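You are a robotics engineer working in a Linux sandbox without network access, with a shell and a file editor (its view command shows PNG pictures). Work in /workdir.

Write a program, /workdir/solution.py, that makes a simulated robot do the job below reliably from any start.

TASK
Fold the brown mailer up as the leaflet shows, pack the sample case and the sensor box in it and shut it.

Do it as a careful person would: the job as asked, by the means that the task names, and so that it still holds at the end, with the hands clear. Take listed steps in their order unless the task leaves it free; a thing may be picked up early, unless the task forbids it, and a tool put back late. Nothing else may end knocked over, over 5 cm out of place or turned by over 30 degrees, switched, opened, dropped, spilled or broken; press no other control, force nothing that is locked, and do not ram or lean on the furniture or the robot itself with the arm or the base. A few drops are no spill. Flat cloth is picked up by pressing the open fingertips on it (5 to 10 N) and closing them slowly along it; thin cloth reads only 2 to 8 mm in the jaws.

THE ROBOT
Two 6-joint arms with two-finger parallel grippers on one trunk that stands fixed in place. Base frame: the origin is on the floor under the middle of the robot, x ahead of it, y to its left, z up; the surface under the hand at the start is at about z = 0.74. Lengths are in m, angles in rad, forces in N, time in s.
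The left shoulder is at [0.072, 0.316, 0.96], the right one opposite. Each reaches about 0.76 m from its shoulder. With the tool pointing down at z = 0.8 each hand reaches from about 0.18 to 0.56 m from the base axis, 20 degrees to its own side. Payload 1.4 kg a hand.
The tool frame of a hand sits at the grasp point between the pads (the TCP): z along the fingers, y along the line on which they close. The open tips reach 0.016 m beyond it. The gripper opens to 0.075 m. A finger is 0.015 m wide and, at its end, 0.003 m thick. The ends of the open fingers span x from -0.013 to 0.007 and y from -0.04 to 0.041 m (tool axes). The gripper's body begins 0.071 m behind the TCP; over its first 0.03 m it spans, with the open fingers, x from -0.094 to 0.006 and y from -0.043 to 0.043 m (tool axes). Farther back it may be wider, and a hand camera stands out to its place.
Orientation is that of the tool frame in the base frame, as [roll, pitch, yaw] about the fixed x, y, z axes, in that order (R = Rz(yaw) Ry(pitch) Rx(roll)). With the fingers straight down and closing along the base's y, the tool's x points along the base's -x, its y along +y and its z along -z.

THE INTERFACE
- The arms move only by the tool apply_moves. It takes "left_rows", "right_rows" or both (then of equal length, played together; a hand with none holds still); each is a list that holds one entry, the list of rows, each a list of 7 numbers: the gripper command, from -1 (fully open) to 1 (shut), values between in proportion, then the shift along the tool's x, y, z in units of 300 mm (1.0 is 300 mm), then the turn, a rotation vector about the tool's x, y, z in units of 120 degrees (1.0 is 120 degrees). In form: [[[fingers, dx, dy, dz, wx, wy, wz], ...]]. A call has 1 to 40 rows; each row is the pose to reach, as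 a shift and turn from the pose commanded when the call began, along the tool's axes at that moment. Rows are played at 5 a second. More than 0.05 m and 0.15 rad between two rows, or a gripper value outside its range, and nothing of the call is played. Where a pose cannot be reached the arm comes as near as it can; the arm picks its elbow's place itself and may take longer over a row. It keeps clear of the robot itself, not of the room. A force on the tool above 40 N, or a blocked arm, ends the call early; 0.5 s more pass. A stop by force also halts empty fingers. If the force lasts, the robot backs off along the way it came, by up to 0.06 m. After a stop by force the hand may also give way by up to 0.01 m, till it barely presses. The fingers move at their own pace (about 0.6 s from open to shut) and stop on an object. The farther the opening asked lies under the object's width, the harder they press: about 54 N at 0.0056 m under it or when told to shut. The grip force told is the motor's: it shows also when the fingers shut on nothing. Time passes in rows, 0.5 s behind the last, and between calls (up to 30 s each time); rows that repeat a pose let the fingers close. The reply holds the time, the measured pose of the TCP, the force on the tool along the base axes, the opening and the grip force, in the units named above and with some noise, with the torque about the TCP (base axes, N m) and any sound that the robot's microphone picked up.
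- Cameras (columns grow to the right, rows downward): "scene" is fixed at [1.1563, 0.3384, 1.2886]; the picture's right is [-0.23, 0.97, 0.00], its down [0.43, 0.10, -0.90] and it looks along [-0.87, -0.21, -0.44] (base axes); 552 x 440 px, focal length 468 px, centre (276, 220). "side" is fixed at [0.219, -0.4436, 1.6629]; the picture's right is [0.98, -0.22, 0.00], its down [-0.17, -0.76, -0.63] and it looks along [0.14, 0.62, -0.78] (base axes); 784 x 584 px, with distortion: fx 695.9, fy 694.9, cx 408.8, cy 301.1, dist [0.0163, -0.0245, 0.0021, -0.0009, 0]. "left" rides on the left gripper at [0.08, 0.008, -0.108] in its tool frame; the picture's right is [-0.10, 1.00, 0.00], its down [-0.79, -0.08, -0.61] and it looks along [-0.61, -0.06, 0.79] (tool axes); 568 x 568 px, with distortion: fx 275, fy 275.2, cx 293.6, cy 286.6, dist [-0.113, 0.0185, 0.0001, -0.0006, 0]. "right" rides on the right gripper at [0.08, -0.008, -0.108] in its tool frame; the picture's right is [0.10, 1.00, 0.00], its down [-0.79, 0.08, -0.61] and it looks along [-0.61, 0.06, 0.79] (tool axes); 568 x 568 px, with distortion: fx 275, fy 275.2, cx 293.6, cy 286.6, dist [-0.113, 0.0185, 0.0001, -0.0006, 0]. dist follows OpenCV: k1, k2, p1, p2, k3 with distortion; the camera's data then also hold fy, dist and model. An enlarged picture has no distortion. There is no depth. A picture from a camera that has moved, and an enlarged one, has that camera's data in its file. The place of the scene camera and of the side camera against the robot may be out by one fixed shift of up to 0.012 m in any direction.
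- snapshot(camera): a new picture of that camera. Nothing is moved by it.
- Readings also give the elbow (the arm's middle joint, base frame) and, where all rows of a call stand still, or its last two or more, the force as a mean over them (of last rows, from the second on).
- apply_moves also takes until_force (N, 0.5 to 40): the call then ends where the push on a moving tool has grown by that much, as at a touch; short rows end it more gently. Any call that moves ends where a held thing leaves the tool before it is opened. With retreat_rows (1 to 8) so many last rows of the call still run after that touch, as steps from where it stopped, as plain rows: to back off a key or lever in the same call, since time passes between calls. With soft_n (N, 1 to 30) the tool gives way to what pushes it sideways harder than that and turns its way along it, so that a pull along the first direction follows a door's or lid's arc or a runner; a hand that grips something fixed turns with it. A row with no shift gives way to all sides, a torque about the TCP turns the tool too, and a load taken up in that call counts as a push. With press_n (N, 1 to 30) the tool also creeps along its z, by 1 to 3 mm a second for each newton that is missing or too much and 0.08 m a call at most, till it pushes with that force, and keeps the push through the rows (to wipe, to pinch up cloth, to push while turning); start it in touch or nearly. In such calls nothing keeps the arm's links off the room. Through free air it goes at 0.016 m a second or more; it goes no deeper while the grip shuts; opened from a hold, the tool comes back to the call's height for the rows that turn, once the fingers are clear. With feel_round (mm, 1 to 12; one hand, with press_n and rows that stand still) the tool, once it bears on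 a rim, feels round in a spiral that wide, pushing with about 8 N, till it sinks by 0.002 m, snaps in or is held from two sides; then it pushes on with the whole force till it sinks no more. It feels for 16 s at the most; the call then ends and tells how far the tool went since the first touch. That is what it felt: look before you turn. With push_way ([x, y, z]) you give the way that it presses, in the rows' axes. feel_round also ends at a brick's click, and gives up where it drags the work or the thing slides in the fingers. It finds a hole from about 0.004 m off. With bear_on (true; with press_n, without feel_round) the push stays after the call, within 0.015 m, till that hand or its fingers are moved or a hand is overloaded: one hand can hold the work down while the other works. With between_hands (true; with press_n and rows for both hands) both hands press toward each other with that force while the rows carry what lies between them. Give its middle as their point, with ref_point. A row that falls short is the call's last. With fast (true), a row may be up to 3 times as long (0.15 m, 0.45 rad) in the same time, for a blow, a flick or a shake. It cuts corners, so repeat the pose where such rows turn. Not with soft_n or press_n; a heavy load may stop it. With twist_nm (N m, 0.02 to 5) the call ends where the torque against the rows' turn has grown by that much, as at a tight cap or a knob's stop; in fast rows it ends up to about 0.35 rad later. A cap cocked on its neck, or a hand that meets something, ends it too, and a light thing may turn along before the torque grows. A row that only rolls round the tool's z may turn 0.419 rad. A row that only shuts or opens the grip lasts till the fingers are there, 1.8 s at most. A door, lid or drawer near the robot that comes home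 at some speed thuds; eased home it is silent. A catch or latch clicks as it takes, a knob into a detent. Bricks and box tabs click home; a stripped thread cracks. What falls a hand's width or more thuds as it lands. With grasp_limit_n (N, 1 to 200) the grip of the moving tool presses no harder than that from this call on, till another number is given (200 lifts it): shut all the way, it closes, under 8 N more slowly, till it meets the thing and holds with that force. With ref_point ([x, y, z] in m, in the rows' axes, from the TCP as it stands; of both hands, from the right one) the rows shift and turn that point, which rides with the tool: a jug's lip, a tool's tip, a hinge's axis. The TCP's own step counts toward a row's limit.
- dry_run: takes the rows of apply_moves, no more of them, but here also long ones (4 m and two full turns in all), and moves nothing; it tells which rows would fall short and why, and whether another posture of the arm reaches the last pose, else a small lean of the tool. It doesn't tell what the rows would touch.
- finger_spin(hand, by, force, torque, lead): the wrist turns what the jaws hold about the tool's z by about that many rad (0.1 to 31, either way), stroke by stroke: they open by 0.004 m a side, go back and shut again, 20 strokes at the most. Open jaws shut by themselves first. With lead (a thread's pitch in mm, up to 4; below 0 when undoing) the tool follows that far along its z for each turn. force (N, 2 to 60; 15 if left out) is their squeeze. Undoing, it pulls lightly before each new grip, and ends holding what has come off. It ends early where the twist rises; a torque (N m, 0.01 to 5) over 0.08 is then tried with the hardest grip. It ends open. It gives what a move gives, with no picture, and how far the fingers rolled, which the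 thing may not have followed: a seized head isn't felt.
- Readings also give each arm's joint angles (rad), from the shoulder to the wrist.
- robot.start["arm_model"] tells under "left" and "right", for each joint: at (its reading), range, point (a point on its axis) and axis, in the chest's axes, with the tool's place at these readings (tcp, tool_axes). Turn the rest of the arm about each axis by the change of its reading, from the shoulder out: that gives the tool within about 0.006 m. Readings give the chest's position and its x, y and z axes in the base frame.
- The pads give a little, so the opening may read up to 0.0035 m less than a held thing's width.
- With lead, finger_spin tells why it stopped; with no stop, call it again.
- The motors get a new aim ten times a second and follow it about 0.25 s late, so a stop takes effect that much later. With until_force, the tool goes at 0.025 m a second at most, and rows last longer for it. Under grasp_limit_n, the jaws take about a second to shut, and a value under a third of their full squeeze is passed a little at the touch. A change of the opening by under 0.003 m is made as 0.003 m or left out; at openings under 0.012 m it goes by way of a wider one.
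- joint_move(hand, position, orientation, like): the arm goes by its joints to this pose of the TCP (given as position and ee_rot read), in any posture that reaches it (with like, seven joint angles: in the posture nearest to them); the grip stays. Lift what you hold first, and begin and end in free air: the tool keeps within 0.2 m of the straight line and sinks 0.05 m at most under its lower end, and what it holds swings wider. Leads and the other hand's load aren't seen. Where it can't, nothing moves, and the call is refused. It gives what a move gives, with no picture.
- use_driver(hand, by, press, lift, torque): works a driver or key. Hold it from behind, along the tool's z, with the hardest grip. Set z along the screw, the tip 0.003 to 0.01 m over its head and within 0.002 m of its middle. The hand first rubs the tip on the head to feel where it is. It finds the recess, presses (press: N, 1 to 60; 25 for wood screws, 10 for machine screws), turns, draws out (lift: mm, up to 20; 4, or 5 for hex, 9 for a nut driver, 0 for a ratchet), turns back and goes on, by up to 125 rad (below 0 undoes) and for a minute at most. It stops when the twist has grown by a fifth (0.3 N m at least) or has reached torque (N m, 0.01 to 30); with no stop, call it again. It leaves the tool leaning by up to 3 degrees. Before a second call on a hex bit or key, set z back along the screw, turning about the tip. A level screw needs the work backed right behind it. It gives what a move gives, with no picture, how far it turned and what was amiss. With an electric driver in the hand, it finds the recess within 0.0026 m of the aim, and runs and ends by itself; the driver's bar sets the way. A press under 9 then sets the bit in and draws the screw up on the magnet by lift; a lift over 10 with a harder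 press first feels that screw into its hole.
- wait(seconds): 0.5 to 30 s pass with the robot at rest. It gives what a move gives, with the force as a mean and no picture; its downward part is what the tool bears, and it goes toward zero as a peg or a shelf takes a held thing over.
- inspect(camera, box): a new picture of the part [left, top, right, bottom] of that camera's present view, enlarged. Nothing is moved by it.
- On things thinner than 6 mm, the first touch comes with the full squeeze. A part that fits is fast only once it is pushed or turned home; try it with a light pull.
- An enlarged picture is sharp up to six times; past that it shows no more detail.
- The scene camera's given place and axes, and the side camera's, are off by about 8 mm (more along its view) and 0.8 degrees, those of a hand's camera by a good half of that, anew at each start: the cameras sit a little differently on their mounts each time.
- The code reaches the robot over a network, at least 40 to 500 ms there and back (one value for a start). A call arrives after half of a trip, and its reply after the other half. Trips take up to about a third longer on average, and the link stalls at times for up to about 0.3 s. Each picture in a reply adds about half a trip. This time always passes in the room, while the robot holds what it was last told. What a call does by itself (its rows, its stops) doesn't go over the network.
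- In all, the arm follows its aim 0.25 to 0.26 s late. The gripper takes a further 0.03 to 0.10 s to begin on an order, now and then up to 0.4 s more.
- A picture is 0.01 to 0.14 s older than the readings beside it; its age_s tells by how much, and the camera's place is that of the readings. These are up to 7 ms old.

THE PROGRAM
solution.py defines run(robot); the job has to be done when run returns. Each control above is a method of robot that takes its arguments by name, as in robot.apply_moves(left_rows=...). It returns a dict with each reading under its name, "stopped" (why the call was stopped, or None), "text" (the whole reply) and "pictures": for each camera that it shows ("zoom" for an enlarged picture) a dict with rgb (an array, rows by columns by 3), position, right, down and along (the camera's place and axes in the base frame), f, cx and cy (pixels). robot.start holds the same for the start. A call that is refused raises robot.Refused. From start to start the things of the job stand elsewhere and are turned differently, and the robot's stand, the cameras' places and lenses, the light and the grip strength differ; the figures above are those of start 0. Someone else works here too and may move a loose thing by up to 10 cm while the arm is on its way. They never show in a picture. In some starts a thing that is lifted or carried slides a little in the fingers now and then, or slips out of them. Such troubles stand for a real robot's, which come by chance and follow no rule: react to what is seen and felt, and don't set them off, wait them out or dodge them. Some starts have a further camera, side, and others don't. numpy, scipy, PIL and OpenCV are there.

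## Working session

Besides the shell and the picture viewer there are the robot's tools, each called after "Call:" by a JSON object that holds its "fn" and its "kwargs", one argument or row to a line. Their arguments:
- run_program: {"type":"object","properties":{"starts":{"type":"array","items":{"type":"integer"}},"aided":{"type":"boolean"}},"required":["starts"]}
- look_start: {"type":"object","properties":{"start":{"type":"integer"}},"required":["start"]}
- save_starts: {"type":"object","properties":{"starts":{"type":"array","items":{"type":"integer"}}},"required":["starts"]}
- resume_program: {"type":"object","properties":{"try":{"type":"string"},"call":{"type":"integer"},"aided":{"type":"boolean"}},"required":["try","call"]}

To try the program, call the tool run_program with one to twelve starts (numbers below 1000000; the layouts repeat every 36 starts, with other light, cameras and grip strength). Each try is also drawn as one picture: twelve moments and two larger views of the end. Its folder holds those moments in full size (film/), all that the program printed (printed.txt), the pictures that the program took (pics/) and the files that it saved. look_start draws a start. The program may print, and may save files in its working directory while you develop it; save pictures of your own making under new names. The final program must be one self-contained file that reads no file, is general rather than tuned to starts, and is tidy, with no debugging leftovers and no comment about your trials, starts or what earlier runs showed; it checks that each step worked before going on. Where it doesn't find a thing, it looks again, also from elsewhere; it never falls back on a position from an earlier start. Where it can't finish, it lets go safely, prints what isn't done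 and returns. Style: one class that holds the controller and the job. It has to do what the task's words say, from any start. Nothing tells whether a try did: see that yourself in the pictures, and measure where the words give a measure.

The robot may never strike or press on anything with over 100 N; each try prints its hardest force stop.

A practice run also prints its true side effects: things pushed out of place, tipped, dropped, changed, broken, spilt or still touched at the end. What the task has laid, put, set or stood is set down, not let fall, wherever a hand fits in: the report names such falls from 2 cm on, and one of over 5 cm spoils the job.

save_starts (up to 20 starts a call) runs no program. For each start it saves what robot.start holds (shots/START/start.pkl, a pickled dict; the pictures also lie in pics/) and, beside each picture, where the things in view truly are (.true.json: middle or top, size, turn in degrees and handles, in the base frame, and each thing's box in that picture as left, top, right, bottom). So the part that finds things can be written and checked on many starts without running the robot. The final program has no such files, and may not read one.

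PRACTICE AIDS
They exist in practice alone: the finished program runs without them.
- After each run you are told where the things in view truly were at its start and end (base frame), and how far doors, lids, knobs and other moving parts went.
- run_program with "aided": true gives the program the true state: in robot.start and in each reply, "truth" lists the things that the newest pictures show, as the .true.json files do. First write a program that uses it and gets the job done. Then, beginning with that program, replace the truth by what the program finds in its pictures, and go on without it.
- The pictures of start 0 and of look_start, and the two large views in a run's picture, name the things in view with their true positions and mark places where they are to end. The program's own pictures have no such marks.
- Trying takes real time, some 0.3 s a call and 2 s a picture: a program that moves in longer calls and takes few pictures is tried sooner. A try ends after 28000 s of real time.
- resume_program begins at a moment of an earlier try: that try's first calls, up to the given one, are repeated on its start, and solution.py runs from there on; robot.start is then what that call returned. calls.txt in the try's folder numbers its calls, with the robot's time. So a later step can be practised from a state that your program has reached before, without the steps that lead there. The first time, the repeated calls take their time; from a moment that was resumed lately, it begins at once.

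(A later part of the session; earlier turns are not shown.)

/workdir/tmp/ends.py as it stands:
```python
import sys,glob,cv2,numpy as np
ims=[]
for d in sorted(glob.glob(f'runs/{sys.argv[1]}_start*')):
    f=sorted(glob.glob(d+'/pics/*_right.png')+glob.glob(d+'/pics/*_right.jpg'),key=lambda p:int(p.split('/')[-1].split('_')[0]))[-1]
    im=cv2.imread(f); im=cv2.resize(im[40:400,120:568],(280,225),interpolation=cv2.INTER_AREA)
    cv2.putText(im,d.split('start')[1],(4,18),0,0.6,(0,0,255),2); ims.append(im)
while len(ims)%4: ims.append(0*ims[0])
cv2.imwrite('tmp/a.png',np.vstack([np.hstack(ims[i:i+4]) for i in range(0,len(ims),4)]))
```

```bash
cd /workdir && cmp solution.py tmp/cand_170.py && cp solution.py tmp/final_170.py && rm -rf tmp/src_170 && cp -r src tmp/src_170 && python3 tmp/ends.py 170 && for d in runs/170_start*; do echo "== $d"; cat $d/printed.txt; done; cat runs/170_start269/calls.txt | awk 'NR>150' | cut -c1-170 | head -360 | grep -n -i "stop\|refus\|joint_move\|gave" | head -40
```

```text
== runs/170_start263
The mailer is folded, packed and shut.
== runs/170_start264
The mailer is folded, packed and shut.
== runs/170_start265
The mailer is folded, packed and shut.
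== runs/170_start266
The mailer is folded, packed and shut.
== runs/170_start267
The mailer is folded, packed and shut.
== runs/170_start268
The mailer is folded, packed and shut.
== runs/170_start269
Trying again to fold the mailer up: the mailer is not where it was.
Trying again to fold the mailer up: the back wall does not stay up.
Trying again to fold the mailer up: the back wall does not stay up.
Trying again to fold the mailer up: the back wall does not stay up.
Trying again to fold the mailer up: a hand met something: it gave way.
Stopped: a hand met something: it gave way. Still to do: fold the mailer up, pack the things, shut the lid.
== runs/170_start270
The mailer is folded, packed and shut.
== runs/170_start271
The mailer is folded, packed and shut.
== runs/170_start272
The mailer is folded, packed and shut.
== runs/170_start273
The mailer is folded, packed and shut.
== runs/170_start274
The mailer is folded, packed and shut.
66:216 462.0 s joint_move
74:224 479.4 s joint_move
258:408 945.1 s joint_move
269:419 968.0 s joint_move
271:421 974.0 s joint_move
331:481 1101.1 s joint_move
342:492 1124.6 s joint_move
344:494 1130.6 s joint_move
```

View /workdir/tmp/a.png

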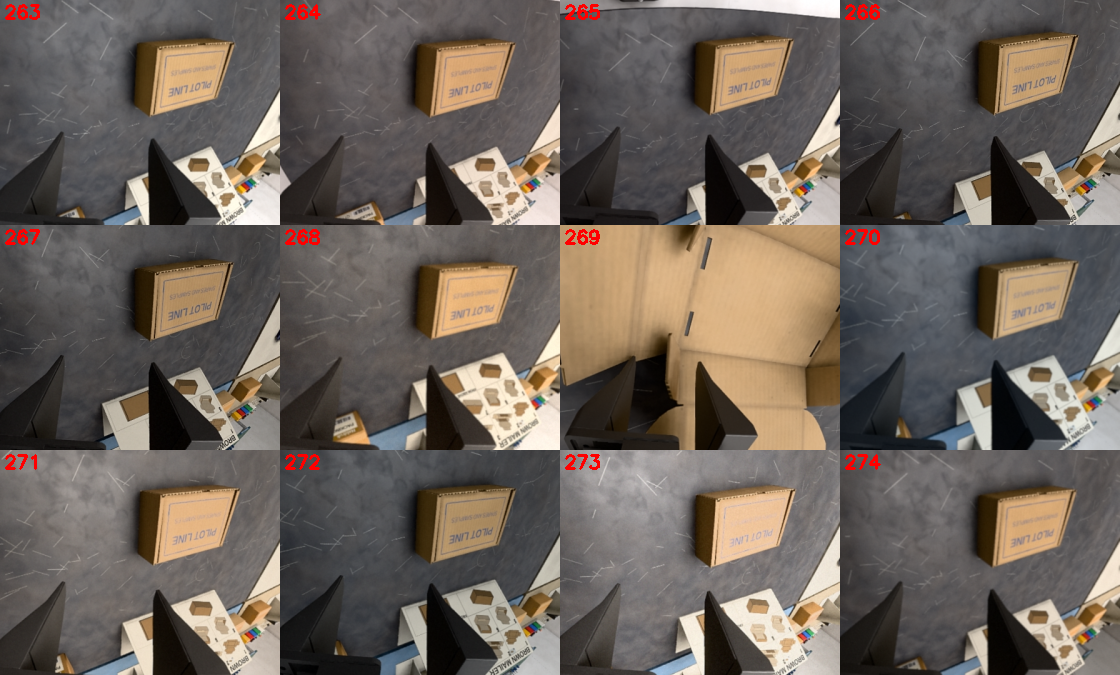

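View /workdir/runs/170_start269/film.png

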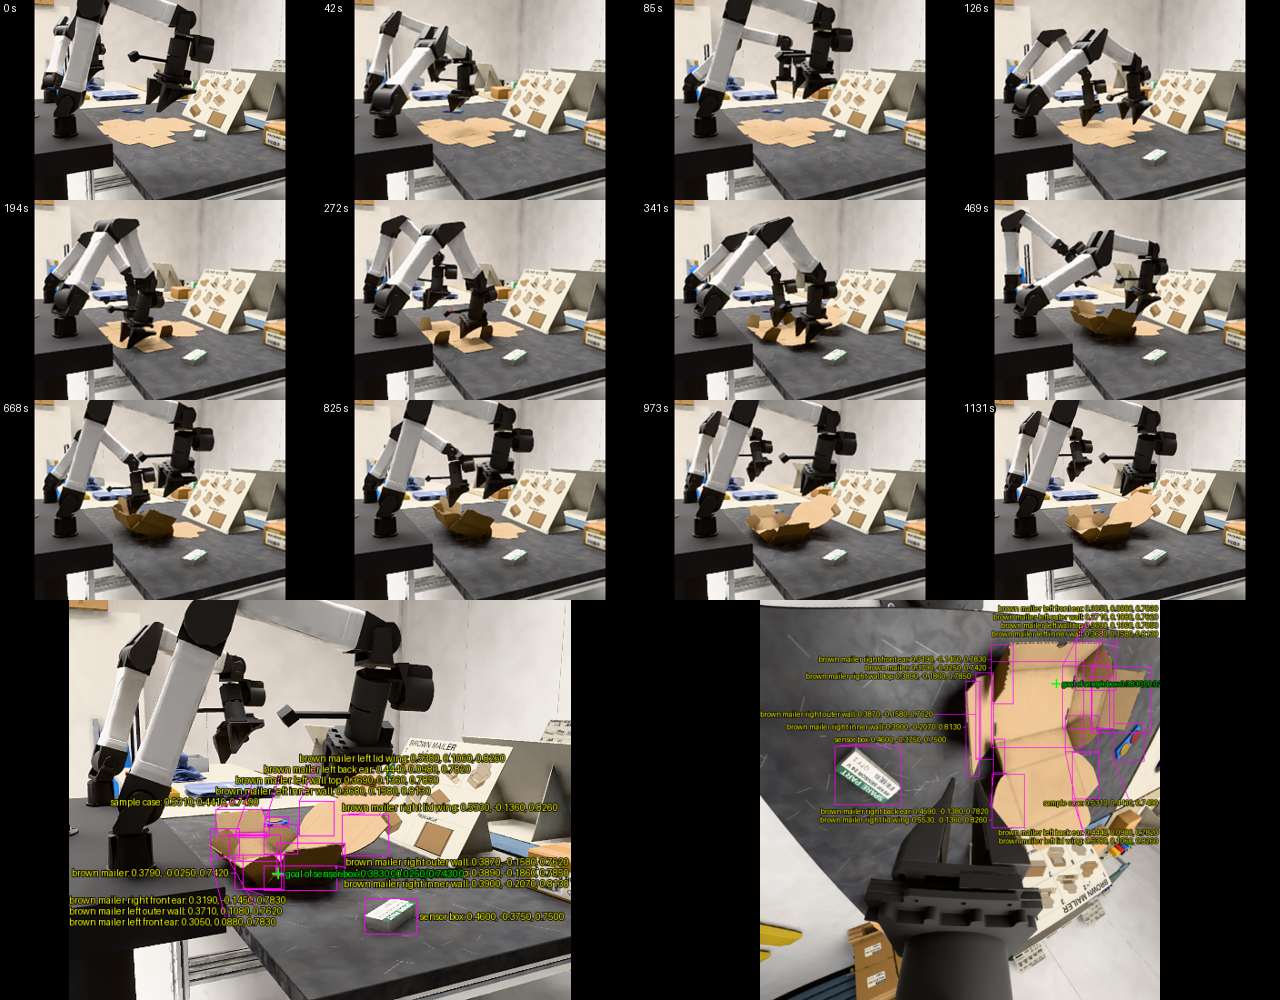

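```bash
cd /workdir && cat src/e_walls.py
```

```text
    # ------------------------------------------------------------ the walls

    def crank(self, wall, goal, x=None):
        """With the right hand on its ear, turn the front or back wall up to an angle, bringing the mailer to x.

        The lower the ear lies, the more upright and the farther out the fingers come in, to miss the side wall.
        The mailer is moved late, when the lid has risen clear of what stands behind it.
        """
        def way(pinch):
            return [pinch(*angles) for angles in np.linspace(start, (ear_to, goal), 9)[1:]]

        def poses():
            return self.toward(x, 8, 3) if x else [self.box] * 8

        def entry(pinch, back):
            low = np.clip(66 - self.value(ear), 0, 22)
            return self.shifted(pinch(ear_from + low, start[1], 56, back), low * np.array([1.6, 0, -0.4]))

        ear, (ear_from, ear_to, *spot) = (wall + ' ear', RIGHT), (80, 73, 38, 35) if goal < 70 else (75, 91, 30, 43)
        start = ear_from, self.value(wall)
        pinches = [self.by_ear(ear, lean_by, 1, *spot) for lean_by in range(-40, 60, 3)]
        pinches = [pinch for pinch in pinches if from_table(pinch(ear_to, goal)[0]) > 6]
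        pinch = self.choose(pinches, lambda pinch: {RIGHT: [
            entry(pinch, 30 if wall == 'front' else 18), entry(pinch, 0), pinch(*start),
            *self.along(way(pinch), poses())[3::4]]}, np.inf)
        if pinch is None and goal > 80 and start[1] < 26:
            self.crease_wall(wall, 76)
            return self.crank(wall, goal, x)
        if pinch is None:
            raise RuntimeError(f'the {wall} wall is out of reach')
        self.face(RIGHT, entry(pinch, 30))
        self.take(RIGHT, entry(pinch, 0), pinch(*start, 44), pinch(*start))
        self.haul({RIGHT: way(pinch)}, poses(), push={RIGHT: -5 * Z}, late=True, step=8)
        self.rep(RIGHT,'top')
        self.expect({wall: goal}, 4)
        return pinch

    def crease_wall(self, wall, goal, x=None):
        """Bend the front or back wall up so that it stays raised, and leave the mailer at x."""
        rest = 0.55 * goal - (10 if wall == 'back' else 5)
        if x:
            if self.value(wall) > 0.6 * rest and abs(self.value('mailer')[0] - x) < 12:
                return
            self.retire(LEFT)
        pinch = self.crank(wall, goal, x)
        self.go(RIGHT, *[pinch(*angles) for angles in np.linspace((73, goal), (85, rest), 4)[1:3]], step=10, hold=0)
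        self.release(RIGHT, pinch(85, rest + 2), back=30)
        self.expect({wall: rest}, 4)
        self.expect({(wall + ' ear', RIGHT): 64})
        self.retire(RIGHT)
        self.sight(RIGHT, {}, {wall: 0})
        if self.value(wall) < 0.6 * rest:
            raise RuntimeError(f'the {wall} wall does not stay up')

    def level(self):
        """Press down the floor of a blank that has tipped onto its lid, and bend the lid up too far to tip it again."""
        pinch = self.by_ear(('back ear', RIGHT), 20)
        hold = self.holder(LEFT, [pinch(75), pinch(91, 88)], line=-98 if self.value('front') < 35 else 0)
        if hold is None:
            raise RuntimeError('the blank is out of reach')
        self.travel(LEFT, self.shifted(hold, 110 * Z))
        self.go(LEFT, hold, step=4, hold=0)
        self.press(LEFT, -12 * Z, hold=6)
        self.rep(LEFT,'level'); self.note(self.fingertip(LEFT))
        self.believe('tilt', 0, 0.01)
        self.doubt('mailer', NUDGED)
        self.crease_wall('back', 82)
        self.ease_off(LEFT, 90)

    def raise_front(self):
        """Get a finger under the front wall, sweep it up, pinch it, and so bring the mailer to its place."""
        def arc(angle, radius, tilt, z):
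            (cos, sin), (ahead, out) = polar(angle), polar(tilt)
            R = frame((-0.27, out, -ahead), X)
            return self.at((72, -66.5 - radius * cos, radius * sin + z), R, OPEN, TIP - np.sign(R[1, 1]) * OPEN / 2 * Y)

        def pinch(angle, gap=0):
            waypoint = self.pinching('front', {'front': angle}, (72, -99.5), (-0.27, 1), (1, 0), gap)
            return self.shifted(waypoint, folded('front', {'front': angle})[:3, 2] * max(gap / 2 - 1.5, 0))

        def entry():
            if self.value('front') > 35:
                return (arc(35, 80, 10, 50), arc(35, 78, 25, 15), arc(30, 70, 25, 2), arc(28, 55, 25, 2),
                        arc(25, 45, 25, 2))
            return arc(0, 72, 10, 70), arc(0, 72, 25, 25), arc(0, 70, 25, 6), arc(0, 55, 25, 6), arc(10, 50, 25, 4)

        hold = self.holder(LEFT, [entry()[2], arc(65, 42, 25, 2), pinch(93)], aside=0)
        if hold is None:
            raise RuntimeError('the front wall is out of reach')
        self.approach({LEFT: self.shifted(hold, 25 * Z), RIGHT: entry()[0]})
        self.bear_down(LEFT, hold, 25)
        self.doubt('mailer', NUDGED / 2)
        self.sight(RIGHT)
        self.go(RIGHT, *entry()[1:3], step=12, hold=0)
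        self.go(RIGHT, *entry()[3:], step=6, hold=0)
        self.go(RIGHT, arc(25, 42, 25, 2), arc(35, 42, 25, 2), step=6, push=(0, 3, 3), hold=0)
        self.peek(RIGHT,'swept')
        self.go(RIGHT, *[arc(angle, 42, 25, 2) for angle in (45, 55, 65)], step=6, push=(0, 5, 2.5))
        self.peek(RIGHT,'swept')
        self.go(RIGHT, *[pinch(65, gap) for gap in (60, 45, 30, 15, 0)], step=4, hold=3)
        self.peek(RIGHT,'pinch')
        self.check_pinch(RIGHT)
        self.go(RIGHT, *map(pinch, (75, 85, 93)), step=6, push=(0, 2, -6))
        self.peek(RIGHT,'up')
        self.trim[RIGHT] = self.lag(RIGHT) * Z
        self.go(RIGHT, pinch(97), push=-3 * Z)
        self.ease_off(LEFT, 90)
        self.expect({'front': 92}, 3)
        self.expect({('front ear', s): 84 for s in SIDES})
        self.haul({RIGHT: [pinch(97)] * 2}, self.toward(self.tray_x, 2), step=8)
        self.peek(RIGHT,'hauled')
        self.settle(RIGHT, (1, 1, 0), 18)
        self.go(RIGHT, pinch(97), push=-10 * Z, hold=3)
        self.peek(RIGHT,'hauled')

    def straddle(self, s, height=0, roll=0, gap=68):
        """The waypoint at which the slanted edges of the open fingers lie across the top of a side of the mailer."""
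        R = about(X, roll) @ lean(-s * X, 30 * s)
        edge = np.array([-28, -np.sign(R[1, 1]) * (gap / 2 + 2), -11])
        return self.at((107 * s, -gap / 2 - 2, 60 + height), R, gap, edge)

    def check_raised(self, s):
        if self.value(('outer', s)) < 20:
            raise RuntimeError(f'the {NAME[s]} side wall has been pressed flat')

    def stand_walls(self):
        """Stand the front and back walls up; the left hand keeps them so by bearing on their ears.

        It comes down from inside, the way that the side wall under it yields. At the end it spreads
        its fingers a little, so that the walls don't lean into the way of the other side wall.
        """
        self.raise_front()
        self.travel(LEFT, self.straddle(LEFT, 70, 14))
        self.sight(LEFT)
        self.check_raised(LEFT)
        self.go(LEFT, self.shifted(self.straddle(LEFT, 42, 14), 40 * X), self.straddle(LEFT, 12, 14), step=8)
        self.rep(LEFT,'over')
        self.settle(LEFT, (1, 1, 0))
        self.go(LEFT, self.straddle(LEFT, 0, 14), step=4, hold=0)
        self.press(LEFT, -12 * Z)
        self.rep(LEFT,'press')
        self.grip(RIGHT, 50, push=NO_PUSH)
        self.go(RIGHT, self.by(RIGHT, (25, 0, 70)))
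        self.doubt('front', 4)
        self.crank('back', 91)
        self.go(LEFT, self.straddle(LEFT), turn=2.3, push=-24 * Z, hold=3)
        self.rep(LEFT,'both')
        self.grip(RIGHT, 24, hold=4, push=NO_PUSH)
        self.go(RIGHT, self.by(RIGHT, (0, -5, 50)), self.at((125, -10, 150), lean(TOWARD_ROBOT, 10, -20), 24), step=15)
        self.grip(LEFT, OPEN)
        self.expect({'front': 89, 'back': 90}, 2)
        self.expect({ear: 84 for ear in EARS})
        self.balance_walls()

    def balance_walls(self):
        """Check the walls that the left hand keeps up; where one leans out, narrow the fingers and roll toward it."""
        roll = 0
        for least in (85, 83, 0):
            for panel in TOP:
                self.doubt(panel, 3)
            self.sight(RIGHT)
            front, back = self.value('front'), self.value('back')
            self.note('WALLS',front,back,roll)
            if not 70 < min(front, back) < least:
                break
            roll += np.clip((back - front) / 4, -2.5, 2.5)
            self.go(LEFT, self.straddle(LEFT, 0, roll, 71), turn=2.3, hold=3)
            self.expect({'front': (front + back) / 2, 'back': (front + back) / 2}, 4)
        if min(front, back) < 80:
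            raise RuntimeError('the walls do not stand')

    def astride(self, s, x, z, tilt, gap):
        """The waypoint that has the inner fingertip at x, z over a side of the mailer, the wrist tilted outward."""
        R = frame((-s * polar(tilt)[1], 0.34, -polar(tilt)[0]), TOWARD_ROBOT)
        return self.at((s * x, -12, z), R, gap, TIP - np.sign(s * R[0, 1]) * gap / 2 * Y)

    def rolled(self, s):
        """Whether a side wall has been rolled before and has kept its bend."""
        return self.value(('ridge', s)) + self.value(('inner', s)) > 50

    def roll_side(self, s):
        """Turn a side wall up and roll its inner half over the ears; a slanted finger presses the ridge down."""
        def finger(*where):
            return self.astride(s, *where)

        def on_wall(outer, fold, tilt, gap, off=1):
            x, _, z = carried(folded(('inner', s), side_wall(s, outer, fold)), (198 * s, 0, -off))
            return finger(s * x, z, tilt, gap)

        self.face(s, finger(215, 170, 20, 45))
        self.check_raised(s)
        if not self.rolled(s):
            outer = self.value(('outer', s))
            low = max(0, 35 - outer)
            self.go(s, finger(225 + 1.5 * low, 90 - 2 * low, 42, 45 - low), step=30, hold=0)
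            self.go(s, *[on_wall(outer + up, 7, 42, 45 - low, 8) for up in (0, low)], step=15, hold=0)
            self.go(s, on_wall(65, 10, 42, 45), on_wall(80, 14, 45, 48), on_wall(91, 20, 48, 50), step=8)
            self.rep(s,'upright')
            self.go(s, *[on_wall(91, fold, 55, 52) for fold in (28, 36, 45)], step=6, push=(-3 * s, 0, -4))
        else:
            self.go(s, finger(125, 140, 42, OPEN), finger(118, 85, 42, OPEN), hold=0)
            self.go(s, finger(95, 86, 42, OPEN), finger(56, 102, 42, OPEN), step=8)
            self.peek(s,'upright')
            self.go(s, finger(80, 70, 55, 56), step=6, push=(-3 * s, 0, -2))
        self.peek(s,'level')
        self.go(s, finger(86, 60, 58, 52), step=4, push=(-3 * s, 0, -5), hold=0)
        self.press(s, (-4 * s, 0, -14))
        self.peek(s,'ridge')
        self.go(s, finger(86, 57, 30, 44), finger(86, 48, 5, 36), step=5, push=(-s, 0, -5), hold=0)
        self.peek(s,'past')
        self.go(s, finger(84, 26, 0, 39), step=4, push=-4 * Z)
        self.rep(s,'deep')

    def push_tabs(self, s):
        """Squeeze a rolled side wall together, and bear down with a grip so light that the pads drag its tabs home.

        Tells whether what the fingers held was as thick as the rolled wall.
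        """
        self.go(s, self.astride(s, 89, 26, 0, 31), self.astride(s, 93, 26, 0, 23), self.astride(s, 105, 26, 0, 0),
                step=30, hold=5, push=NO_PUSH)
        for _ in range(4):
            self.grip(s, 0, hold=5, grasp_limit_n=16)
            self.note('grip',self.read_gap(s),self.reply[NAME[s]+'_finger_force'])
            if self.read_gap(s) < 9.8 and self.reply[NAME[s] + '_finger_force'] < 25:
                break
            self.grip(s, self.read_gap(s) + 5, hold=2, grasp_limit_n=200)
            self.grip(s, 0, hold=5)
        self.heard, height, caught = '', self.fingertip(s)[2], 7.8 < self.read_gap(s) < 10.5
        for force, squeeze in ((24, 16), (34, 16), (34, 10)):
            if caught and 'click' not in self.heard and self.fingertip(s)[2] > height - 12:
                self.go(s, self.by(s), push=(4 * s, force / 4, -force), hold=5, grasp_limit_n=squeeze)
                self.peek(s,force); self.note(self.reply[NAME[s]+'_force'],self.reply[NAME[s]+'_finger_force'],self.fingertip(s)[2])
        self.go(s, self.astride(s, 105, self.fingertip(s)[2], 0, 0), push=NO_PUSH, hold=2)
        self.grip(s, min(self.read_gap(s) + 21, OPEN), grasp_limit_n=200)
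        self.go(s, self.astride(s, 90, 95, 0, self.gap[s]), hold=0)
        return caught

    def seat(self, s):
        """Bear down on a rolled side wall, which presses its tabs home and holds the mailer."""
        self.travel(s, self.straddle(s, 40, gap=64), self.straddle(s, 22, gap=64))
        self.go(s, self.straddle(s, 8, gap=64), step=5, hold=0)
        self.press(s, -26 * Z, hold=4)
        self.peek(s,'seat'); self.note(self.reply[NAME[s]+'_force'])

    def unseat(self, s):
        self.press(s, NO_PUSH)
        self.go(s, self.by(s, (0, -10, 50)), self.by(s, (40 * s, -20, 100)))

    def latched(self, s):
        """Whether a side wall stays up by itself; it and what it holds then count as fixed."""
        if min(self.value(('outer', s)), self.value('front'), self.value('back')) > 80:
            held = {name: angle for name, angle in TRAY.items() if name[-1] != -s}
            self.locked.update(held)
            self.expect(held, 0.5)
        return ('outer', s) in self.locked

    def latch(self, s):
        """Roll a side wall in and lock it, while the other hand holds the mailer."""
        for _ in range(3):
            self.roll_side(s)
            if self.push_tabs(s):
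                self.expect(side_wall(s, 90, 90), 3)
                self.expect({(ear, s): 90 for ear in ('front ear', 'back ear')}, 1)
                self.seat(s)
            else:
                self.expect(side_wall(s, 45, 20))
            self.unseat(s)
            for panel in TOP:
                self.doubt(panel, 2)
            self.sight(s, {}, side_wall(s, 48, 54))
            if self.latched(s):
                return
            if not self.locked:
                self.expect({'front': 78, 'back': 78}, 8)
                self.balance_walls()
        raise RuntimeError(f'the {NAME[s]} side wall does not stay locked')

    def fold_tray(self):
        """Stand the front and back walls up, and lock the side walls over their ears."""
        if not self.latched(RIGHT):
            if self.value('tilt') > 8:
                self.level()
            if self.value('front') < 35:
                if not self.lies_at(self.wall_x, 10):
                    self.place_blank()
                self.crease_wall('back', 63, self.wall_x)
                self.crease_wall('front', 42, self.wall_x)
            elif not self.lies_at(self.wall_x, 2):
                self.crease_wall('back', 88, self.wall_x)
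            for s in SIDES:
                if self.value(('outer', s)) < 30 and not self.rolled(s):
                    self.crease(('outer', s))
            for s in SIDES:
                self.ease_off(s)
            self.stand_walls()
            self.latch(RIGHT)
        if not self.latched(LEFT):
            self.seat(RIGHT)
            self.press(RIGHT, -17 * Z)
            if self.push[LEFT].any():
                self.unseat(LEFT)
            self.latch(LEFT)
            self.unseat(RIGHT)
```

```bash
cd /workdir && cat src/e_fold.py src/z_end.py
```

```text
    # ------------------------------------------------------------ the flat blank

    def holder(self, s, busy, line=0, aside=45):
        """A waypoint for pressing the blank down near a line y = const, with room for the other hand, or None."""
        def pressing(x, y, out, ahead, roll):
            R = lean(about(Z, s * roll) @ -X, ahead, -s * out)
            return pose(R, carried(self.box, (x, y, CARD)) + 7 * np.hypot(*R[:2, 2]) * Z - R @ TIP), 0

        def ways(waypoint):
            beyond = self.bearable(s, waypoint[0], -28 * Z)[1], 0
            return {s: [self.shifted(waypoint, 45 * Z), waypoint, beyond], -s: busy}

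        spots = np.vstack([grid((-80, -45, 0, 45, 80), (-98, -45, 0, 45, 98, 165)), grid((-140, 140), (-40, 0, 40))])
        usual = -aside * s * self.box[1, :2]
        spots = [(x, y, np.linalg.norm(usual - (x, y))) for x, y in spots if abs(y - line) < 95
                 and leeway(inverse(s, pressing(x, y, 20, 0, 0)[0])) > -0.25]
        variants = sorted(itertools.product(spots, (20, 30, 10, 40, 0), (0, -15, 15, -30), (0, -45, 45)),
                          key=lambda v: v[0][2] / 4 + abs(v[1] - 20) + abs(v[2]) + abs(v[3]) / 3)
        holds = (pressing(x, y, *rest) for (x, y, _), *rest in variants)
        return self.choose((hold for hold in holds if self.bearable(s, hold[0], -28 * Z)[0][2] < -18
                            and self.clearance(s, [self.shifted(hold, 25 * Z)], SIDE_WALLS + EARS) > 12), ways, 30)

    def bear_down(self, s, waypoint, force):
        self.travel(s, (pose(p=25 * Z) @ waypoint[0], 0))
        self.go(s, waypoint, step=6, hold=0)
        self.press(s, -force * Z)

    def ease_off(self, s, height=45):
        if self.push[s].any():
            self.press(s, NO_PUSH, hold=2)
            self.go(s, self.by(s, height * Z), hold=0)

    def prying(self, panel, flip, lean_by):
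        """Waypoints of the outer of the open fingers for each phase of creasing an ear or a side wall.

        The finger lifts the card by friction on its end face, about the fold nearest to the edge. Once
        that fold has taken a set, the finger gets under the card and sweeps the whole panel over.
        """
        (hinge, edge, radius, slant, top, *_), out = CREASES[panel], panel[1] * X

        def arc(angle, radius, tilt=5, z=0, knee=0):
            (cos, sin), R = polar(angle), lean(flip * TOWARD_ROBOT, panel[1] * tilt, lean_by)
            point = hinge + knee * out + (radius - knee) * (cos * out + sin * Z) + (z + 5 * abs(R[1, 2])) * Z
            return self.at(point, R, OPEN, TIP + np.sign(R[:, 1] @ out) * OPEN / 2 * Y)

        lift = [arc(angle, edge, knee=max(0, edge - 66)) for angle in (12, 24, 37, 50)]
        sweep = [arc(angle, radius, slant, 3 + slant / 10) for angle in np.linspace(0, top, 10)]
        return {'hover': [arc(self.value(panel) / 2, edge + 16, z=30)],
                'touch': [arc(0, edge + 12, z=12), arc(0, edge + 9, z=-1), arc(0, edge, z=-1)],
                'ease': [arc(0, edge, z=4)], 'lift': lift[:2], 'bend': lift[2:],
                'sweep': [arc(35, edge + 25), arc(15, edge + 25, slant), arc(0, edge + 15, slant, 8), *sweep],
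                'leave': [*sweep[-2:4:-1], arc(50, edge + 15, slant), arc(55, edge + 30, 15, 10)]}

    def plan_crease(self, panel):
        """Hand, its phases and the other hand's hold for creasing a panel where the blank lies, or None."""
        def busy(phases):
            return [*phases['hover'], phases['touch'][-1], *phases['sweep'][:3], phases['sweep'][-1]]

        hinge = CREASES[panel][0]
        for s in sorted(SIDES, key=lambda t: np.linalg.norm(SHOULDER[t] - carried(self.box, hinge * (1.4, 1, 0)))):
            ways = (self.prying(panel, flip, lean_by) for lean_by in (0, 10, -10, 20, -20, 30, -30) for flip in SIDES)
            phases = self.choose(ways, lambda phases: {s: busy(phases)})
            held = self.push[-s].any() and abs(self.fingertip(-s)[1] - hinge[1]) < 102
            if phases and held and self.spare({s: busy(phases), -s: [self.by(-s)]}) > 20:
                return s, phases, self.by(-s)
            hold = phases and self.holder(-s, busy(phases), hinge[1])
            if hold:
                return s, phases, hold
        return None

    def creased(self, panel):
        return self.value(panel) > 0.75 * CREASES[panel][-1]

    def pry(self, s, phases, out, force, nearer):
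        """Lift a flat panel by its edge; tells whether the edge held the finger back to the end."""
        *down, edge = phases['touch']
        self.go(s, *[self.shifted(waypoint, -nearer * out) for waypoint in down], edge, step=3, hold=0)
        self.press(s, -force * out - 2 * Z)
        for phase, down, step in (('ease', 0.2, 0.7), ('lift', 0.2, 8), ('bend', 0.55, 8)):
            self.rep(s,phase)
            if self.lag(s) @ out < -11:
                return False
            self.go(s, *phases[phase], push=-force * unit(out + down * Z), step=step, hold=0)
        self.rep(s,'pried')
        return self.lag(s) @ out > -11

    def crease(self, panel):
        """While one hand holds the blank down, lift an ear or a side wall by its edge and bend it till it stays up.

        Later tries push harder, or come down nearer to the card, as the table's edge may catch the finger.
        """
        out, (*_, least, rest) = panel[1] * X, CREASES[panel]
        for harder, nearer in ((0, 0), (1.5, 0), (1.5, 6), (3, 0), (0, 6)):
            plan = self.plan_crease(panel)
            if plan is None:
                raise RuntimeError(f'the {panel[0]} is out of reach')
            s, phases, hold = plan
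            before = np.linalg.inv(self.box)
            if not (self.push[-s].any() and np.allclose(hold[0], self.aim(-s))):
                for t in SIDES:
                    self.ease_off(t)
                self.approach({s: self.shifted(*phases['hover'], 30 * Z), -s: self.shifted(hold, 25 * Z)})
                self.sight(-s)
                self.bear_down(-s, (self.box @ before @ hold[0], 0), 28)
            self.travel(s, *phases['hover'])
            self.doubt('mailer', NUDGED)
            self.sight(s)
            phases = {name: [(self.box @ before @ T, gap) for T, gap in way] for name, way in phases.items()}
            if self.value(panel) < 10 and not self.pry(s, phases, out, least + harder, nearer):
                self.go(s, *phases['hover'], push=NO_PUSH)
                self.sight(s)
            self.go(s, *phases['sweep'][:3], push=NO_PUSH, hold=0)
            self.rep(s,'set')
            self.go(s, *phases['sweep'][3:], step=10)
            self.rep(s,'swept')
            self.go(s, *phases['leave'], step=15)
            self.expect({panel: rest}, 8)
            if panel in EARS:
                self.doubt(PANELS[panel][0], 1)
            else:
                self.believe(panel, rest, 4)
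                self.expect({('ridge', panel[1]): 4.5, ('inner', panel[1]): 11}, 1.5)
            self.sight(s, {}, {panel: rest / 2}, {panel: 5})
            if self.creased(panel):
                return
        raise RuntimeError(f'the {panel[0]} does not stay up')

    def by_ear(self, ear, lean_by, flip=1, depth=35, along=35):
        """Waypoints, by the angles of the ear and its wall, for a hand that pinches an ear from its free end."""
        wall, s = ear[0].split()[0], ear[1]
        point = s * (105 + depth), (66.5 + along) * (1 if wall == 'back' else -1)
        way = np.array([-s, -1]) * polar(lean_by)

        def pinch(angle, wall_angle=self.value(wall), gap=0, back=0):
            return self.pinching(ear, {wall: wall_angle, ear: angle}, point, way, (0, -flip), gap, back)

        return pinch

    def face(self, s, waypoint):
        """Go to a waypoint just short of the mailer, and look from there."""
        self.travel(s, waypoint)
        self.doubt('mailer', NUDGED / 2)
        return self.sight(s)

    def take(self, s, *way):
        """Bring the open fingers about a panel, and close them on it at the last waypoint."""
        self.go(s, *way[:-1], step=10, hold=0)
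        self.go(s, way[-1], hold=4)
        self.rep(s,'pinch')
        self.check_pinch(s)

    def check_pinch(self, s):
        if not 0.8 < self.read_gap(s) < 5:
            raise RuntimeError('the fingers missed the card')

    def release(self, s, waypoint, gap=56, back=45):
        self.go(s, waypoint, step=10, hold=0)
        self.go(s, (waypoint[0], gap), push=NO_PUSH, hold=3)
        self.go(s, self.by(s, back=back))

    def along(self, way, poses):
        """Waypoints that keep their place on the mailer while it goes through poses."""
        return [(pose_ @ np.linalg.inv(self.box) @ T, gap) for (T, gap), pose_ in zip(way, poses)]

    def lies_at(self, x, slack):
        """Whether the mailer lies square before the robot, x away."""
        miss = self.value('mailer') - (x, 0, -90)
        return (abs(np.r_[miss[:2], wrapped(miss[2])]) < slack * np.array([7, 12, 2.5])).all()

    def toward(self, x, count, lateness=1):
        """Poses of the mailer on its way to lying square before the robot, x away."""
        now = self.value('mailer')
        way = np.array([x - now[0], -now[1], wrapped(-90 - now[2])])
        return [planar(*now + way * (k / count) ** lateness) for k in range(1, count + 1)]

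    def haul(self, ways, poses, **options):
        """Take the mailer, which the hands pinch, through poses on the table, and the hands through waypoints on it."""
        self.move({s: self.along(way, poses) for s, way in ways.items()}, **{'step': 14, 'turn': 4, **options})
        self.state[SCENE][:3] = flat(poses[-1])
        self.doubt('mailer', NUDGED * 1.5)

    def plan_haul(self, plan):
        """The ear, hand and pinch that take the blank farthest along a plan, the ear's angle, and how far."""
        offers = []
        for ear in EARS:
            raised, cramped = self.value(ear) > 50, False
            if not raised:
                on_table = carried(self.box, CREASES[ear][0] + 65 * ear[1] * X)[0] > self.depth - 530
                s, phases, _ = on_table and self.plan_crease(ear) or (None, None, None)
                if not phases:
                    continue
                cramped = self.spare({s: phases['sweep']}) < 14
            for lean_by, angle, flip, s in itertools.product((0, 15, -15, 30, -30), (85, 65, 105), SIDES, SIDES):
                pinch = self.by_ear(ear, lean_by, flip)
                way = [[pinch(angle), pinch(75, gap=56, back=45)], [pinch(angle), pinch(angle, gap=56, back=45)]]
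                if self.clearance(s, [*way[0], *way[1], pinch(75, gap=56)], SIDE_WALLS) < 3:
                    continue
                count = len([*itertools.takewhile(lambda T: self.spare(
                    {s: self.along(way[T is not plan[0]], [T, T])}) > 15, plan)])
                merit = count / (1 + 3 * cramped) - (not raised) * min(2, count / 3)
                offers.append((merit, ear, s, pinch, angle, count))
                if count == len(plan):
                    break
        offers = [offer for offer in offers if offer[-1] >= min(len(plan), 5)]
        return max(offers, key=by_score)[1:] if offers else None

    def shoves(self, goal):
        """Pushes on the blank's rim, as the fingertip's track and the blank's poses, the most helpful first."""
        offers, items = [], placed(self.scene)
        for x, y, u, v in RIM:
            point, way = np.array([x, y, 0]), -np.array([u, v, 0])
            turn = np.cross(point - PIVOT, way)[2] / 150 ** 2
            step = pose(p=PIVOT) @ planar(*way[:2], np.degrees(turn)) @ pose(p=-PIVOT)
            step = np.linalg.matrix_power(step, int(20 / (1 + (150 * turn) ** 2)))
            poses = [self.box]
            while len(poses) < 7:
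                poses.append(poses[-1] @ step)
                outline = carried(poses[-1], OUTLINE)
                if outline[:, 0].max() > self.depth - 5 or min(
                        from_things(np.c_[outline, np.zeros(len(outline))], items)[len(PANELS):]) < 12:
                    break
                track = np.array([carried(self.box, point - 20 * way), *[carried(T, point - 5 * way) for T in poses]])
                if sample(self.table, table_cell(track)).min() > 15 and len(poses) > 2:
                    offers.append((np.square(outline - carried(goal, OUTLINE)).mean(), track, poses[-1]))
        return [offer[1:] for offer in sorted(offers, key=by_score)]

    def shove(self, goal):
        """Push the blank some way toward a pose with the shut fingertips, which trail on the table."""
        for track, after in self.shoves(goal):
            def trailing(s, tilt, roll):
                R = lean(about(Z, roll) @ unit(SHOULDER[s] - track[0]), *tilt * unit(track[-1] - track[0])[:2])
                return s, [(pose(R, point + 7 * np.hypot(*R[:2, 2]) * Z - R @ TIP), 0) for point in track]

            variants = itertools.starmap(trailing, itertools.product(SIDES, (12, 24), (0, 60, -60)))
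            s, way = self.choose(variants, lambda variant: dict([variant])) or (None, None)
            if way and self.headroom(s, pose(p=30 * Z) @ way[0][0], 0) > 15:
                break
        else:
            raise RuntimeError('the blank is out of reach')
        self.retire(-s)
        self.bear_down(s, way[0], 2.5)
        self.rep(s,'down')
        self.go(s, *way[1:], step=7)
        self.rep(s,'shoved')
        self.ease_off(s)
        self.retire(s)
        place, _ = self.search('blank', [self.shoot(t) for t in SIDES], flat(after), (70, 70, 25))
        self.believe('mailer', place, (10, 10, 3))
        for t in SIDES:
            self.sight(t)

    def place_blank(self, slack=1):
        """Bring the flat blank before the robot with its lid pointing away, leading it by a raised ear."""
        goal = np.array([self.flat_x, 0, -90])
        for _ in range(16):
            if self.lies_at(self.flat_x, slack):
                return
            slack = 1
            self.tell=False
            plan = self.slide_plan(goal)
            for t in SIDES:
                self.ease_off(t)
            offer = self.plan_haul(plan)
            if offer is None:
                self.note('shove',self.value('mailer'))
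                self.shove(plan[:7][-1])
                continue
            ear, s, pinch, angle, count = offer
            self.tell=True; self.note('haul',ear,s,angle,count,len(self.slide_plan(goal)))
            if not self.creased(ear):
                self.crease(ear)
            for t in SIDES:
                self.ease_off(t)
            self.retire(-s)
            self.face(s, pinch(75, gap=56, back=45))
            self.take(s, pinch(75, gap=56), pinch(75))
            self.go(s, pinch(angle), hold=0)
            self.haul({s: [pinch(angle)] * count}, self.slide_plan(goal)[:count], hold=2)
            self.rep(s,'hauled')
            self.release(s, pinch(angle))
            self.doubt(ear, 5)
            self.sight(s)
        raise RuntimeError('the blank does not come into place')

    def crease_blank(self):
        """Place the blank, and crease its ears."""
        self.place_blank()
        for ear in EARS:
            if not self.creased(ear):
                self.place_blank(3)
                self.crease(ear)
        for s in SIDES:
            self.ease_off(s)

def run(robot):
    Packer(robot).work()
```

```bash
cd /workdir && cat dev/mk.sh dev/l.sh dev/sum.sh dev/ed.py; ls dev tmp/*.py; cat tmp/v.py; sed -n 150,260p runs/170_start269/calls.txt | tr '\n' ';'; ls runs/170_start269/pics | tr '\n' ' '
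```

```text
# usage: sh dev/mk.sh "run/checkpoint" "stage()" ...
F=$1; shift
(echo "import os; os.environ['OMP_NUM_THREADS']=os.environ['OPENBLAS_NUM_THREADS']='1'"; cat src/[a-y]_*.py src/z_end.py dev/harness.py dev/exp.py) > solution.py
python3 - "$F" "$@" >> solution.py <<'Q'
import sys; print('FROM=%r; STAGES=%r'%(sys.argv[1],sys.argv[2:]))
Q
python3 -m py_compile solution.py
[ -n "$F" ] && python3 -c "import pickle;print('resume at call',pickle.load(open('/workdir/runs/$F.pkl','rb'))['n'])"
true
# usage: sh dev/l.sh RUN:START from to [grep -v]
d=runs/$(echo $1 | sed 's/:/_start/'); awk -v a=$2 -v b=$3 '$1+0>=a && $1+0<=b' $d/log.txt | grep -Ev "CHECK|File|~~${4:+|$4}" | sed -E 's/\[ +/[/g; s/ +\]/]/g; s/  +/ /g; s/\. / /g; s/\.\]/]/g; s/ look / /; s/ gap 7[45][.0-9]*//' | cut -c1-${W:-125}
# usage: sh dev/sum.sh RUN  -> one-screen summary
for d in runs/$1_*; do echo "## ${d#*_start} $(grep CHECKPOINT $d/log.txt | tail -1 | cut -d' ' -f3-)"; grep -E "MISHAP|ROUTE|INJECTED|STOPPED|stopped|out of reach|Error|near |shove|^[0-9]+ depth${2:+|$2}" $d/log.txt | sed -E "s/\[ +/[/g; s/  +/ /g; s/'//g; s/\[(attempt, )?f, /[/" | cut -c1-${W:-140} | head -${H:-8}; done
def sub(p,*pairs):
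    t=open(p).read()
    for a,b in zip(pairs[::2],pairs[1::2]):
        assert t.count(a)==1,(p,a,t.count(a)); t=t.replace(a,b)
    open(p,'w').write(t)
def cut(p,a,b,new):
    t=open(p).read(); i=t.index(a); j=t.index(b,i) if b else len(t); open(p,'w').write(t[:i]+new+t[j:])
A,B,C,D,E,W,F,G=('/workdir/src/'+n+'.py' for n in('a_base','b_see','c_ctl','d_job','e_fold','e_walls','f_pack','g_shut'))
tmp/beam.py
tmp/beam2.py
tmp/bench.py
tmp/bu.py
tmp/bu2.py
tmp/bu3.py
tmp/c.py
tmp/c2.py
tmp/c3.py
tmp/c4.py
tmp/c5.py
tmp/c6.py
tmp/cand_170.py
tmp/ck.py
tmp/com.py
tmp/cr.py
tmp/cr2.py
tmp/cr3.py
tmp/d.py
tmp/drift.py
tmp/e.py
tmp/e1.py
tmp/ends.py
tmp/final_126.py
tmp/final_135.py
tmp/final_136.py
tmp/final_151.py
tmp/final_170.py
tmp/flawstat.py
tmp/flawstat2.py
tmp/flawstat3.py
tmp/g.py
tmp/geo.py
tmp/h1.py
tmp/hyp.py
tmp/hyp2.py
tmp/hyp3.py
tmp/hyp4.py
tmp/kin.py
tmp/kp.py
tmp/lay.py
tmp/lay2.py
tmp/lev.py
tmp/m1.py
tmp/m2.py
tmp/m3.py
tmp/m4.py
tmp/mont.py
tmp/o1.py
tmp/o2.py
tmp/o3.py
tmp/o4.py
tmp/o5.py
tmp/off.py
tmp/probe.py
tmp/probe2.py
tmp/q.py
tmp/q2.py
tmp/q3.py
tmp/re1.py
tmp/recal.py
tmp/recal2.py
tmp/rect.py
tmp/rf.py
tmp/rf2.py
tmp/sil.py
tmp/sil2.py
tmp/sil3.py
tmp/sph.py
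tmp/st_flap.py
tmp/st_walls.py
tmp/sum.py
tmp/t.py
tmp/t1.py
tmp/t2.py
tmp/t3.py
tmp/t4.py
tmp/tip.py
tmp/top.py
tmp/truepose.py
tmp/v.py
tmp/walls.py

dev:
ed.py
exp.py
fake.py
final.sh
final_126_9of10.py
harness.py
l.sh
log.sh
mk.sh
sum.sh
vis.py
import sys
exec(''.join(open(f'/workdir/src/{n}.py').read() for n in('a_base','b_see','c_ctl'))); exec(open('/workdir/dev/vis.py').read())
ims=[]
for n in sys.argv[2:]:
    b,h,p=restore(glob.glob(f'/workdir/runs/{sys.argv[1].replace(":","_start") if ":" in sys.argv[1] else sys.argv[1]+"_*"}/looks/{int(n):04d}.pkl')[0]); b.state=b.d.get('after',b.state)
    ims.append(overlay(p,b.camera(p),b.scene))
sheet(ims,min(len(ims),2 if len(ims)==4 else 3),int(os.environ.get('PW',568)))
150 325.7 s apply_moves;151 325.8 s snapshot;152 327.1 s apply_moves;153 328.7 s apply_moves;154 330.1 s apply_moves;155 331.1 s apply_moves;156 331.2 s snapshot;157 335.4 s apply_moves;158 337.1 s apply_moves;159 339.5 s apply_moves;160 340.9 s apply_moves;161 342.3 s apply_moves;162 345.3 s apply_moves;163 352.6 s apply_moves;164 356.8 s apply_moves;165 356.9 s snapshot;166 359.2 s apply_moves;167 360.4 s apply_moves;168 362.1 s apply_moves;169 365.4 s apply_moves;170 365.5 s snapshot;171 366.8 s apply_moves;172 368.4 s apply_moves;173 370.0 s apply_moves;174 371.2 s apply_moves;175 371.4 s snapshot;176 375.4 s apply_moves;177 376.9 s apply_moves;178 379.1 s apply_moves;179 380.6 s apply_moves;180 382.0 s apply_moves;181 385.0 s apply_moves;182 392.3 s apply_moves;183 396.5 s apply_moves;184 396.6 s snapshot;185 399.0 s apply_moves;186 400.2 s apply_moves;187 409.5 s apply_moves;188 412.6 s apply_moves;189 413.6 s apply_moves;190 415.2 s apply_moves;191 416.7 s apply_moves;192 416.8 s snapshot;193 418.9 s apply_moves;194 420.6 s apply_moves;195 422.2 s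 apply_moves;196 424.2 s apply_moves;197 427.8 s apply_moves;198 430.3 s apply_moves;199 431.3 s apply_moves;200 432.5 s apply_moves;201 434.1 s apply_moves;202 435.9 s apply_moves;203 437.2 s apply_moves;204 438.6 s apply_moves;205 443.1 s apply_moves;206 443.4 s snapshot;207 445.7 s apply_moves;208 447.0 s apply_moves;209 448.2 s apply_moves;210 449.4 s apply_moves;211 450.4 s apply_moves;212 451.2 s apply_moves;213 452.5 s apply_moves;214 454.1 s apply_moves;215 461.2 s apply_moves;216 462.0 s joint_move;217 462.1 s snapshot;218 464.6 s apply_moves;219 466.2 s apply_moves;220 467.6 s apply_moves;221 469.3 s apply_moves;222 473.3 s apply_moves;223 478.6 s apply_moves;224 479.4 s joint_move;225 482.7 s apply_moves;226 482.9 s snapshot;227 486.9 s apply_moves;228 487.0 s snapshot;229 489.3 s apply_moves;230 489.5 s snapshot;231 494.1 s apply_moves;232 494.2 s snapshot;233 496.1 s apply_moves;234 499.4 s apply_moves;235 499.5 s snapshot;236 503.5 s apply_moves;237 503.6 s snapshot;238 506.1 s apply_moves;239 506.1 s snapshot;240 510.8 s apply_moves;241 510.9 s snapshot;242 512.9 s apply_moves;243 538.8 s apply_moves;244 545.1 s apply_moves;245 547.1 s apply_moves;246 550.9 s apply_moves;247 551.0 s snapshot;248 553.0 s apply_moves;249 554.9 s apply_moves;250 560.5 s apply_moves;251 562.9 s apply_moves;252 564.2 s apply_moves;253 566.1 s apply_moves;254 567.3 s apply_moves;255 570.6 s apply_moves;256 570.7 s snapshot;257 573.3 s apply_moves;258 574.9 s apply_moves;259 576.0 s apply_moves;260 578.9 s apply_moves;000_left.json 000_left.png 000_right.json 000_right.png 000_scene.json 000_scene.png 000_side.json 000_side.png 005_right.json 005_right.png 007_right.json 007_right.png 010_right.json 010_right.png 012_right.json 012_right.png 017_right.json 017_right.png 020_right.json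 020_right.png 023_right.json 023_right.png 027_left.json 027_left.png 029_left.json 029_left.png 032_left.json 032_left.png 034_left.json 034_left.png 039_left.json 039_left.png 042_left.json 042_left.png 045_left.json 045_left.png 049_right.json 049_right.png 059_right.json 059_right.png 065_left.json 065_left.png 071_right.json 071_right.png 082_right.json 082_right.png 088_right.json 088_right.png 097_right.json 097_right.png 101_left.json 101_left.png 106_right.json 106_right.png 117_right.json 117_right.png 122_right.json 122_right.png 128_left.json 128_left.png 139_left.json 139_left.png 141_left.json 141_left.png 151_left.json 151_left.png 157_right.json 157_right.png 167_right.json 167_right.png 170_right.json 170_right.png 180_right.json 180_right.png 184_left.json 184_left.png 189_right.json 189_right.png 199_right.json 199_right.png 205_right.json 205_right.png 210_left.json 210_left.png 220_left.json 220_left.png 229_right.json 229_right.png 244_left.json 244_left.png 256_right.json 256_right.png 266_right.json 266_right.png 268_right.json 268_right.png 270_right.json 270_right.png 273_right.json 273_right.png 276_left.json 276_left.png 278_left.json 278_left.png 280_left.json 280_left.png 282_left.json 282_left.png 289_right.json 289_right.png 299_right.json 299_right.png 305_right.json 305_right.png 307_right.json 307_right.png 309_right.json 309_right.png 311_right.json 311_right.png 315_left.json 315_left.png 317_left.json 317_left.png 319_left.json 319_left.png 321_left.json 321_left.png 328_right.json 328_right.png 337_right.json 337_right.png 344_right.json 344_right.png 346_right.json 346_right.png 348_right.json 348_right.png 350_right.json 350_right.png 353_left.json 353_left.png 355_left.json 355_left.png 357_left.json 357_left.png 359_left.json 359_left.png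 367_right.json 367_right.png 376_right.json 376_right.png 382_right.json 382_right.png 384_right.json 384_right.png 386_right.json 386_right.png 389_right.json 389_right.png 392_left.json 392_left.png 394_left.json 394_left.png 396_left.json 396_left.png 398_left.json 398_left.png 405_right.json 405_right.png 414_right.json 414_right.png 419_right.json 419_right.png 429_right.json 429_right.png 435_right.json 435_right.png 450_left.json 450_left.png 461_right.json 461_right.png 476_right.json 476_right.png 478_right.json 478_right.png 480_right.json 480_right.png 482_right.json 482_right.png 485_left.json 485_left.png 487_left.json 487_left.png 489_left.json 489_left.png 491_left.json 491_left.png 496_right.json 496_right.png 505_right.json 505_right.png 511_right.json 511_right.png 526_left.json 526_left.png 537_right.json 537_right.png 
```

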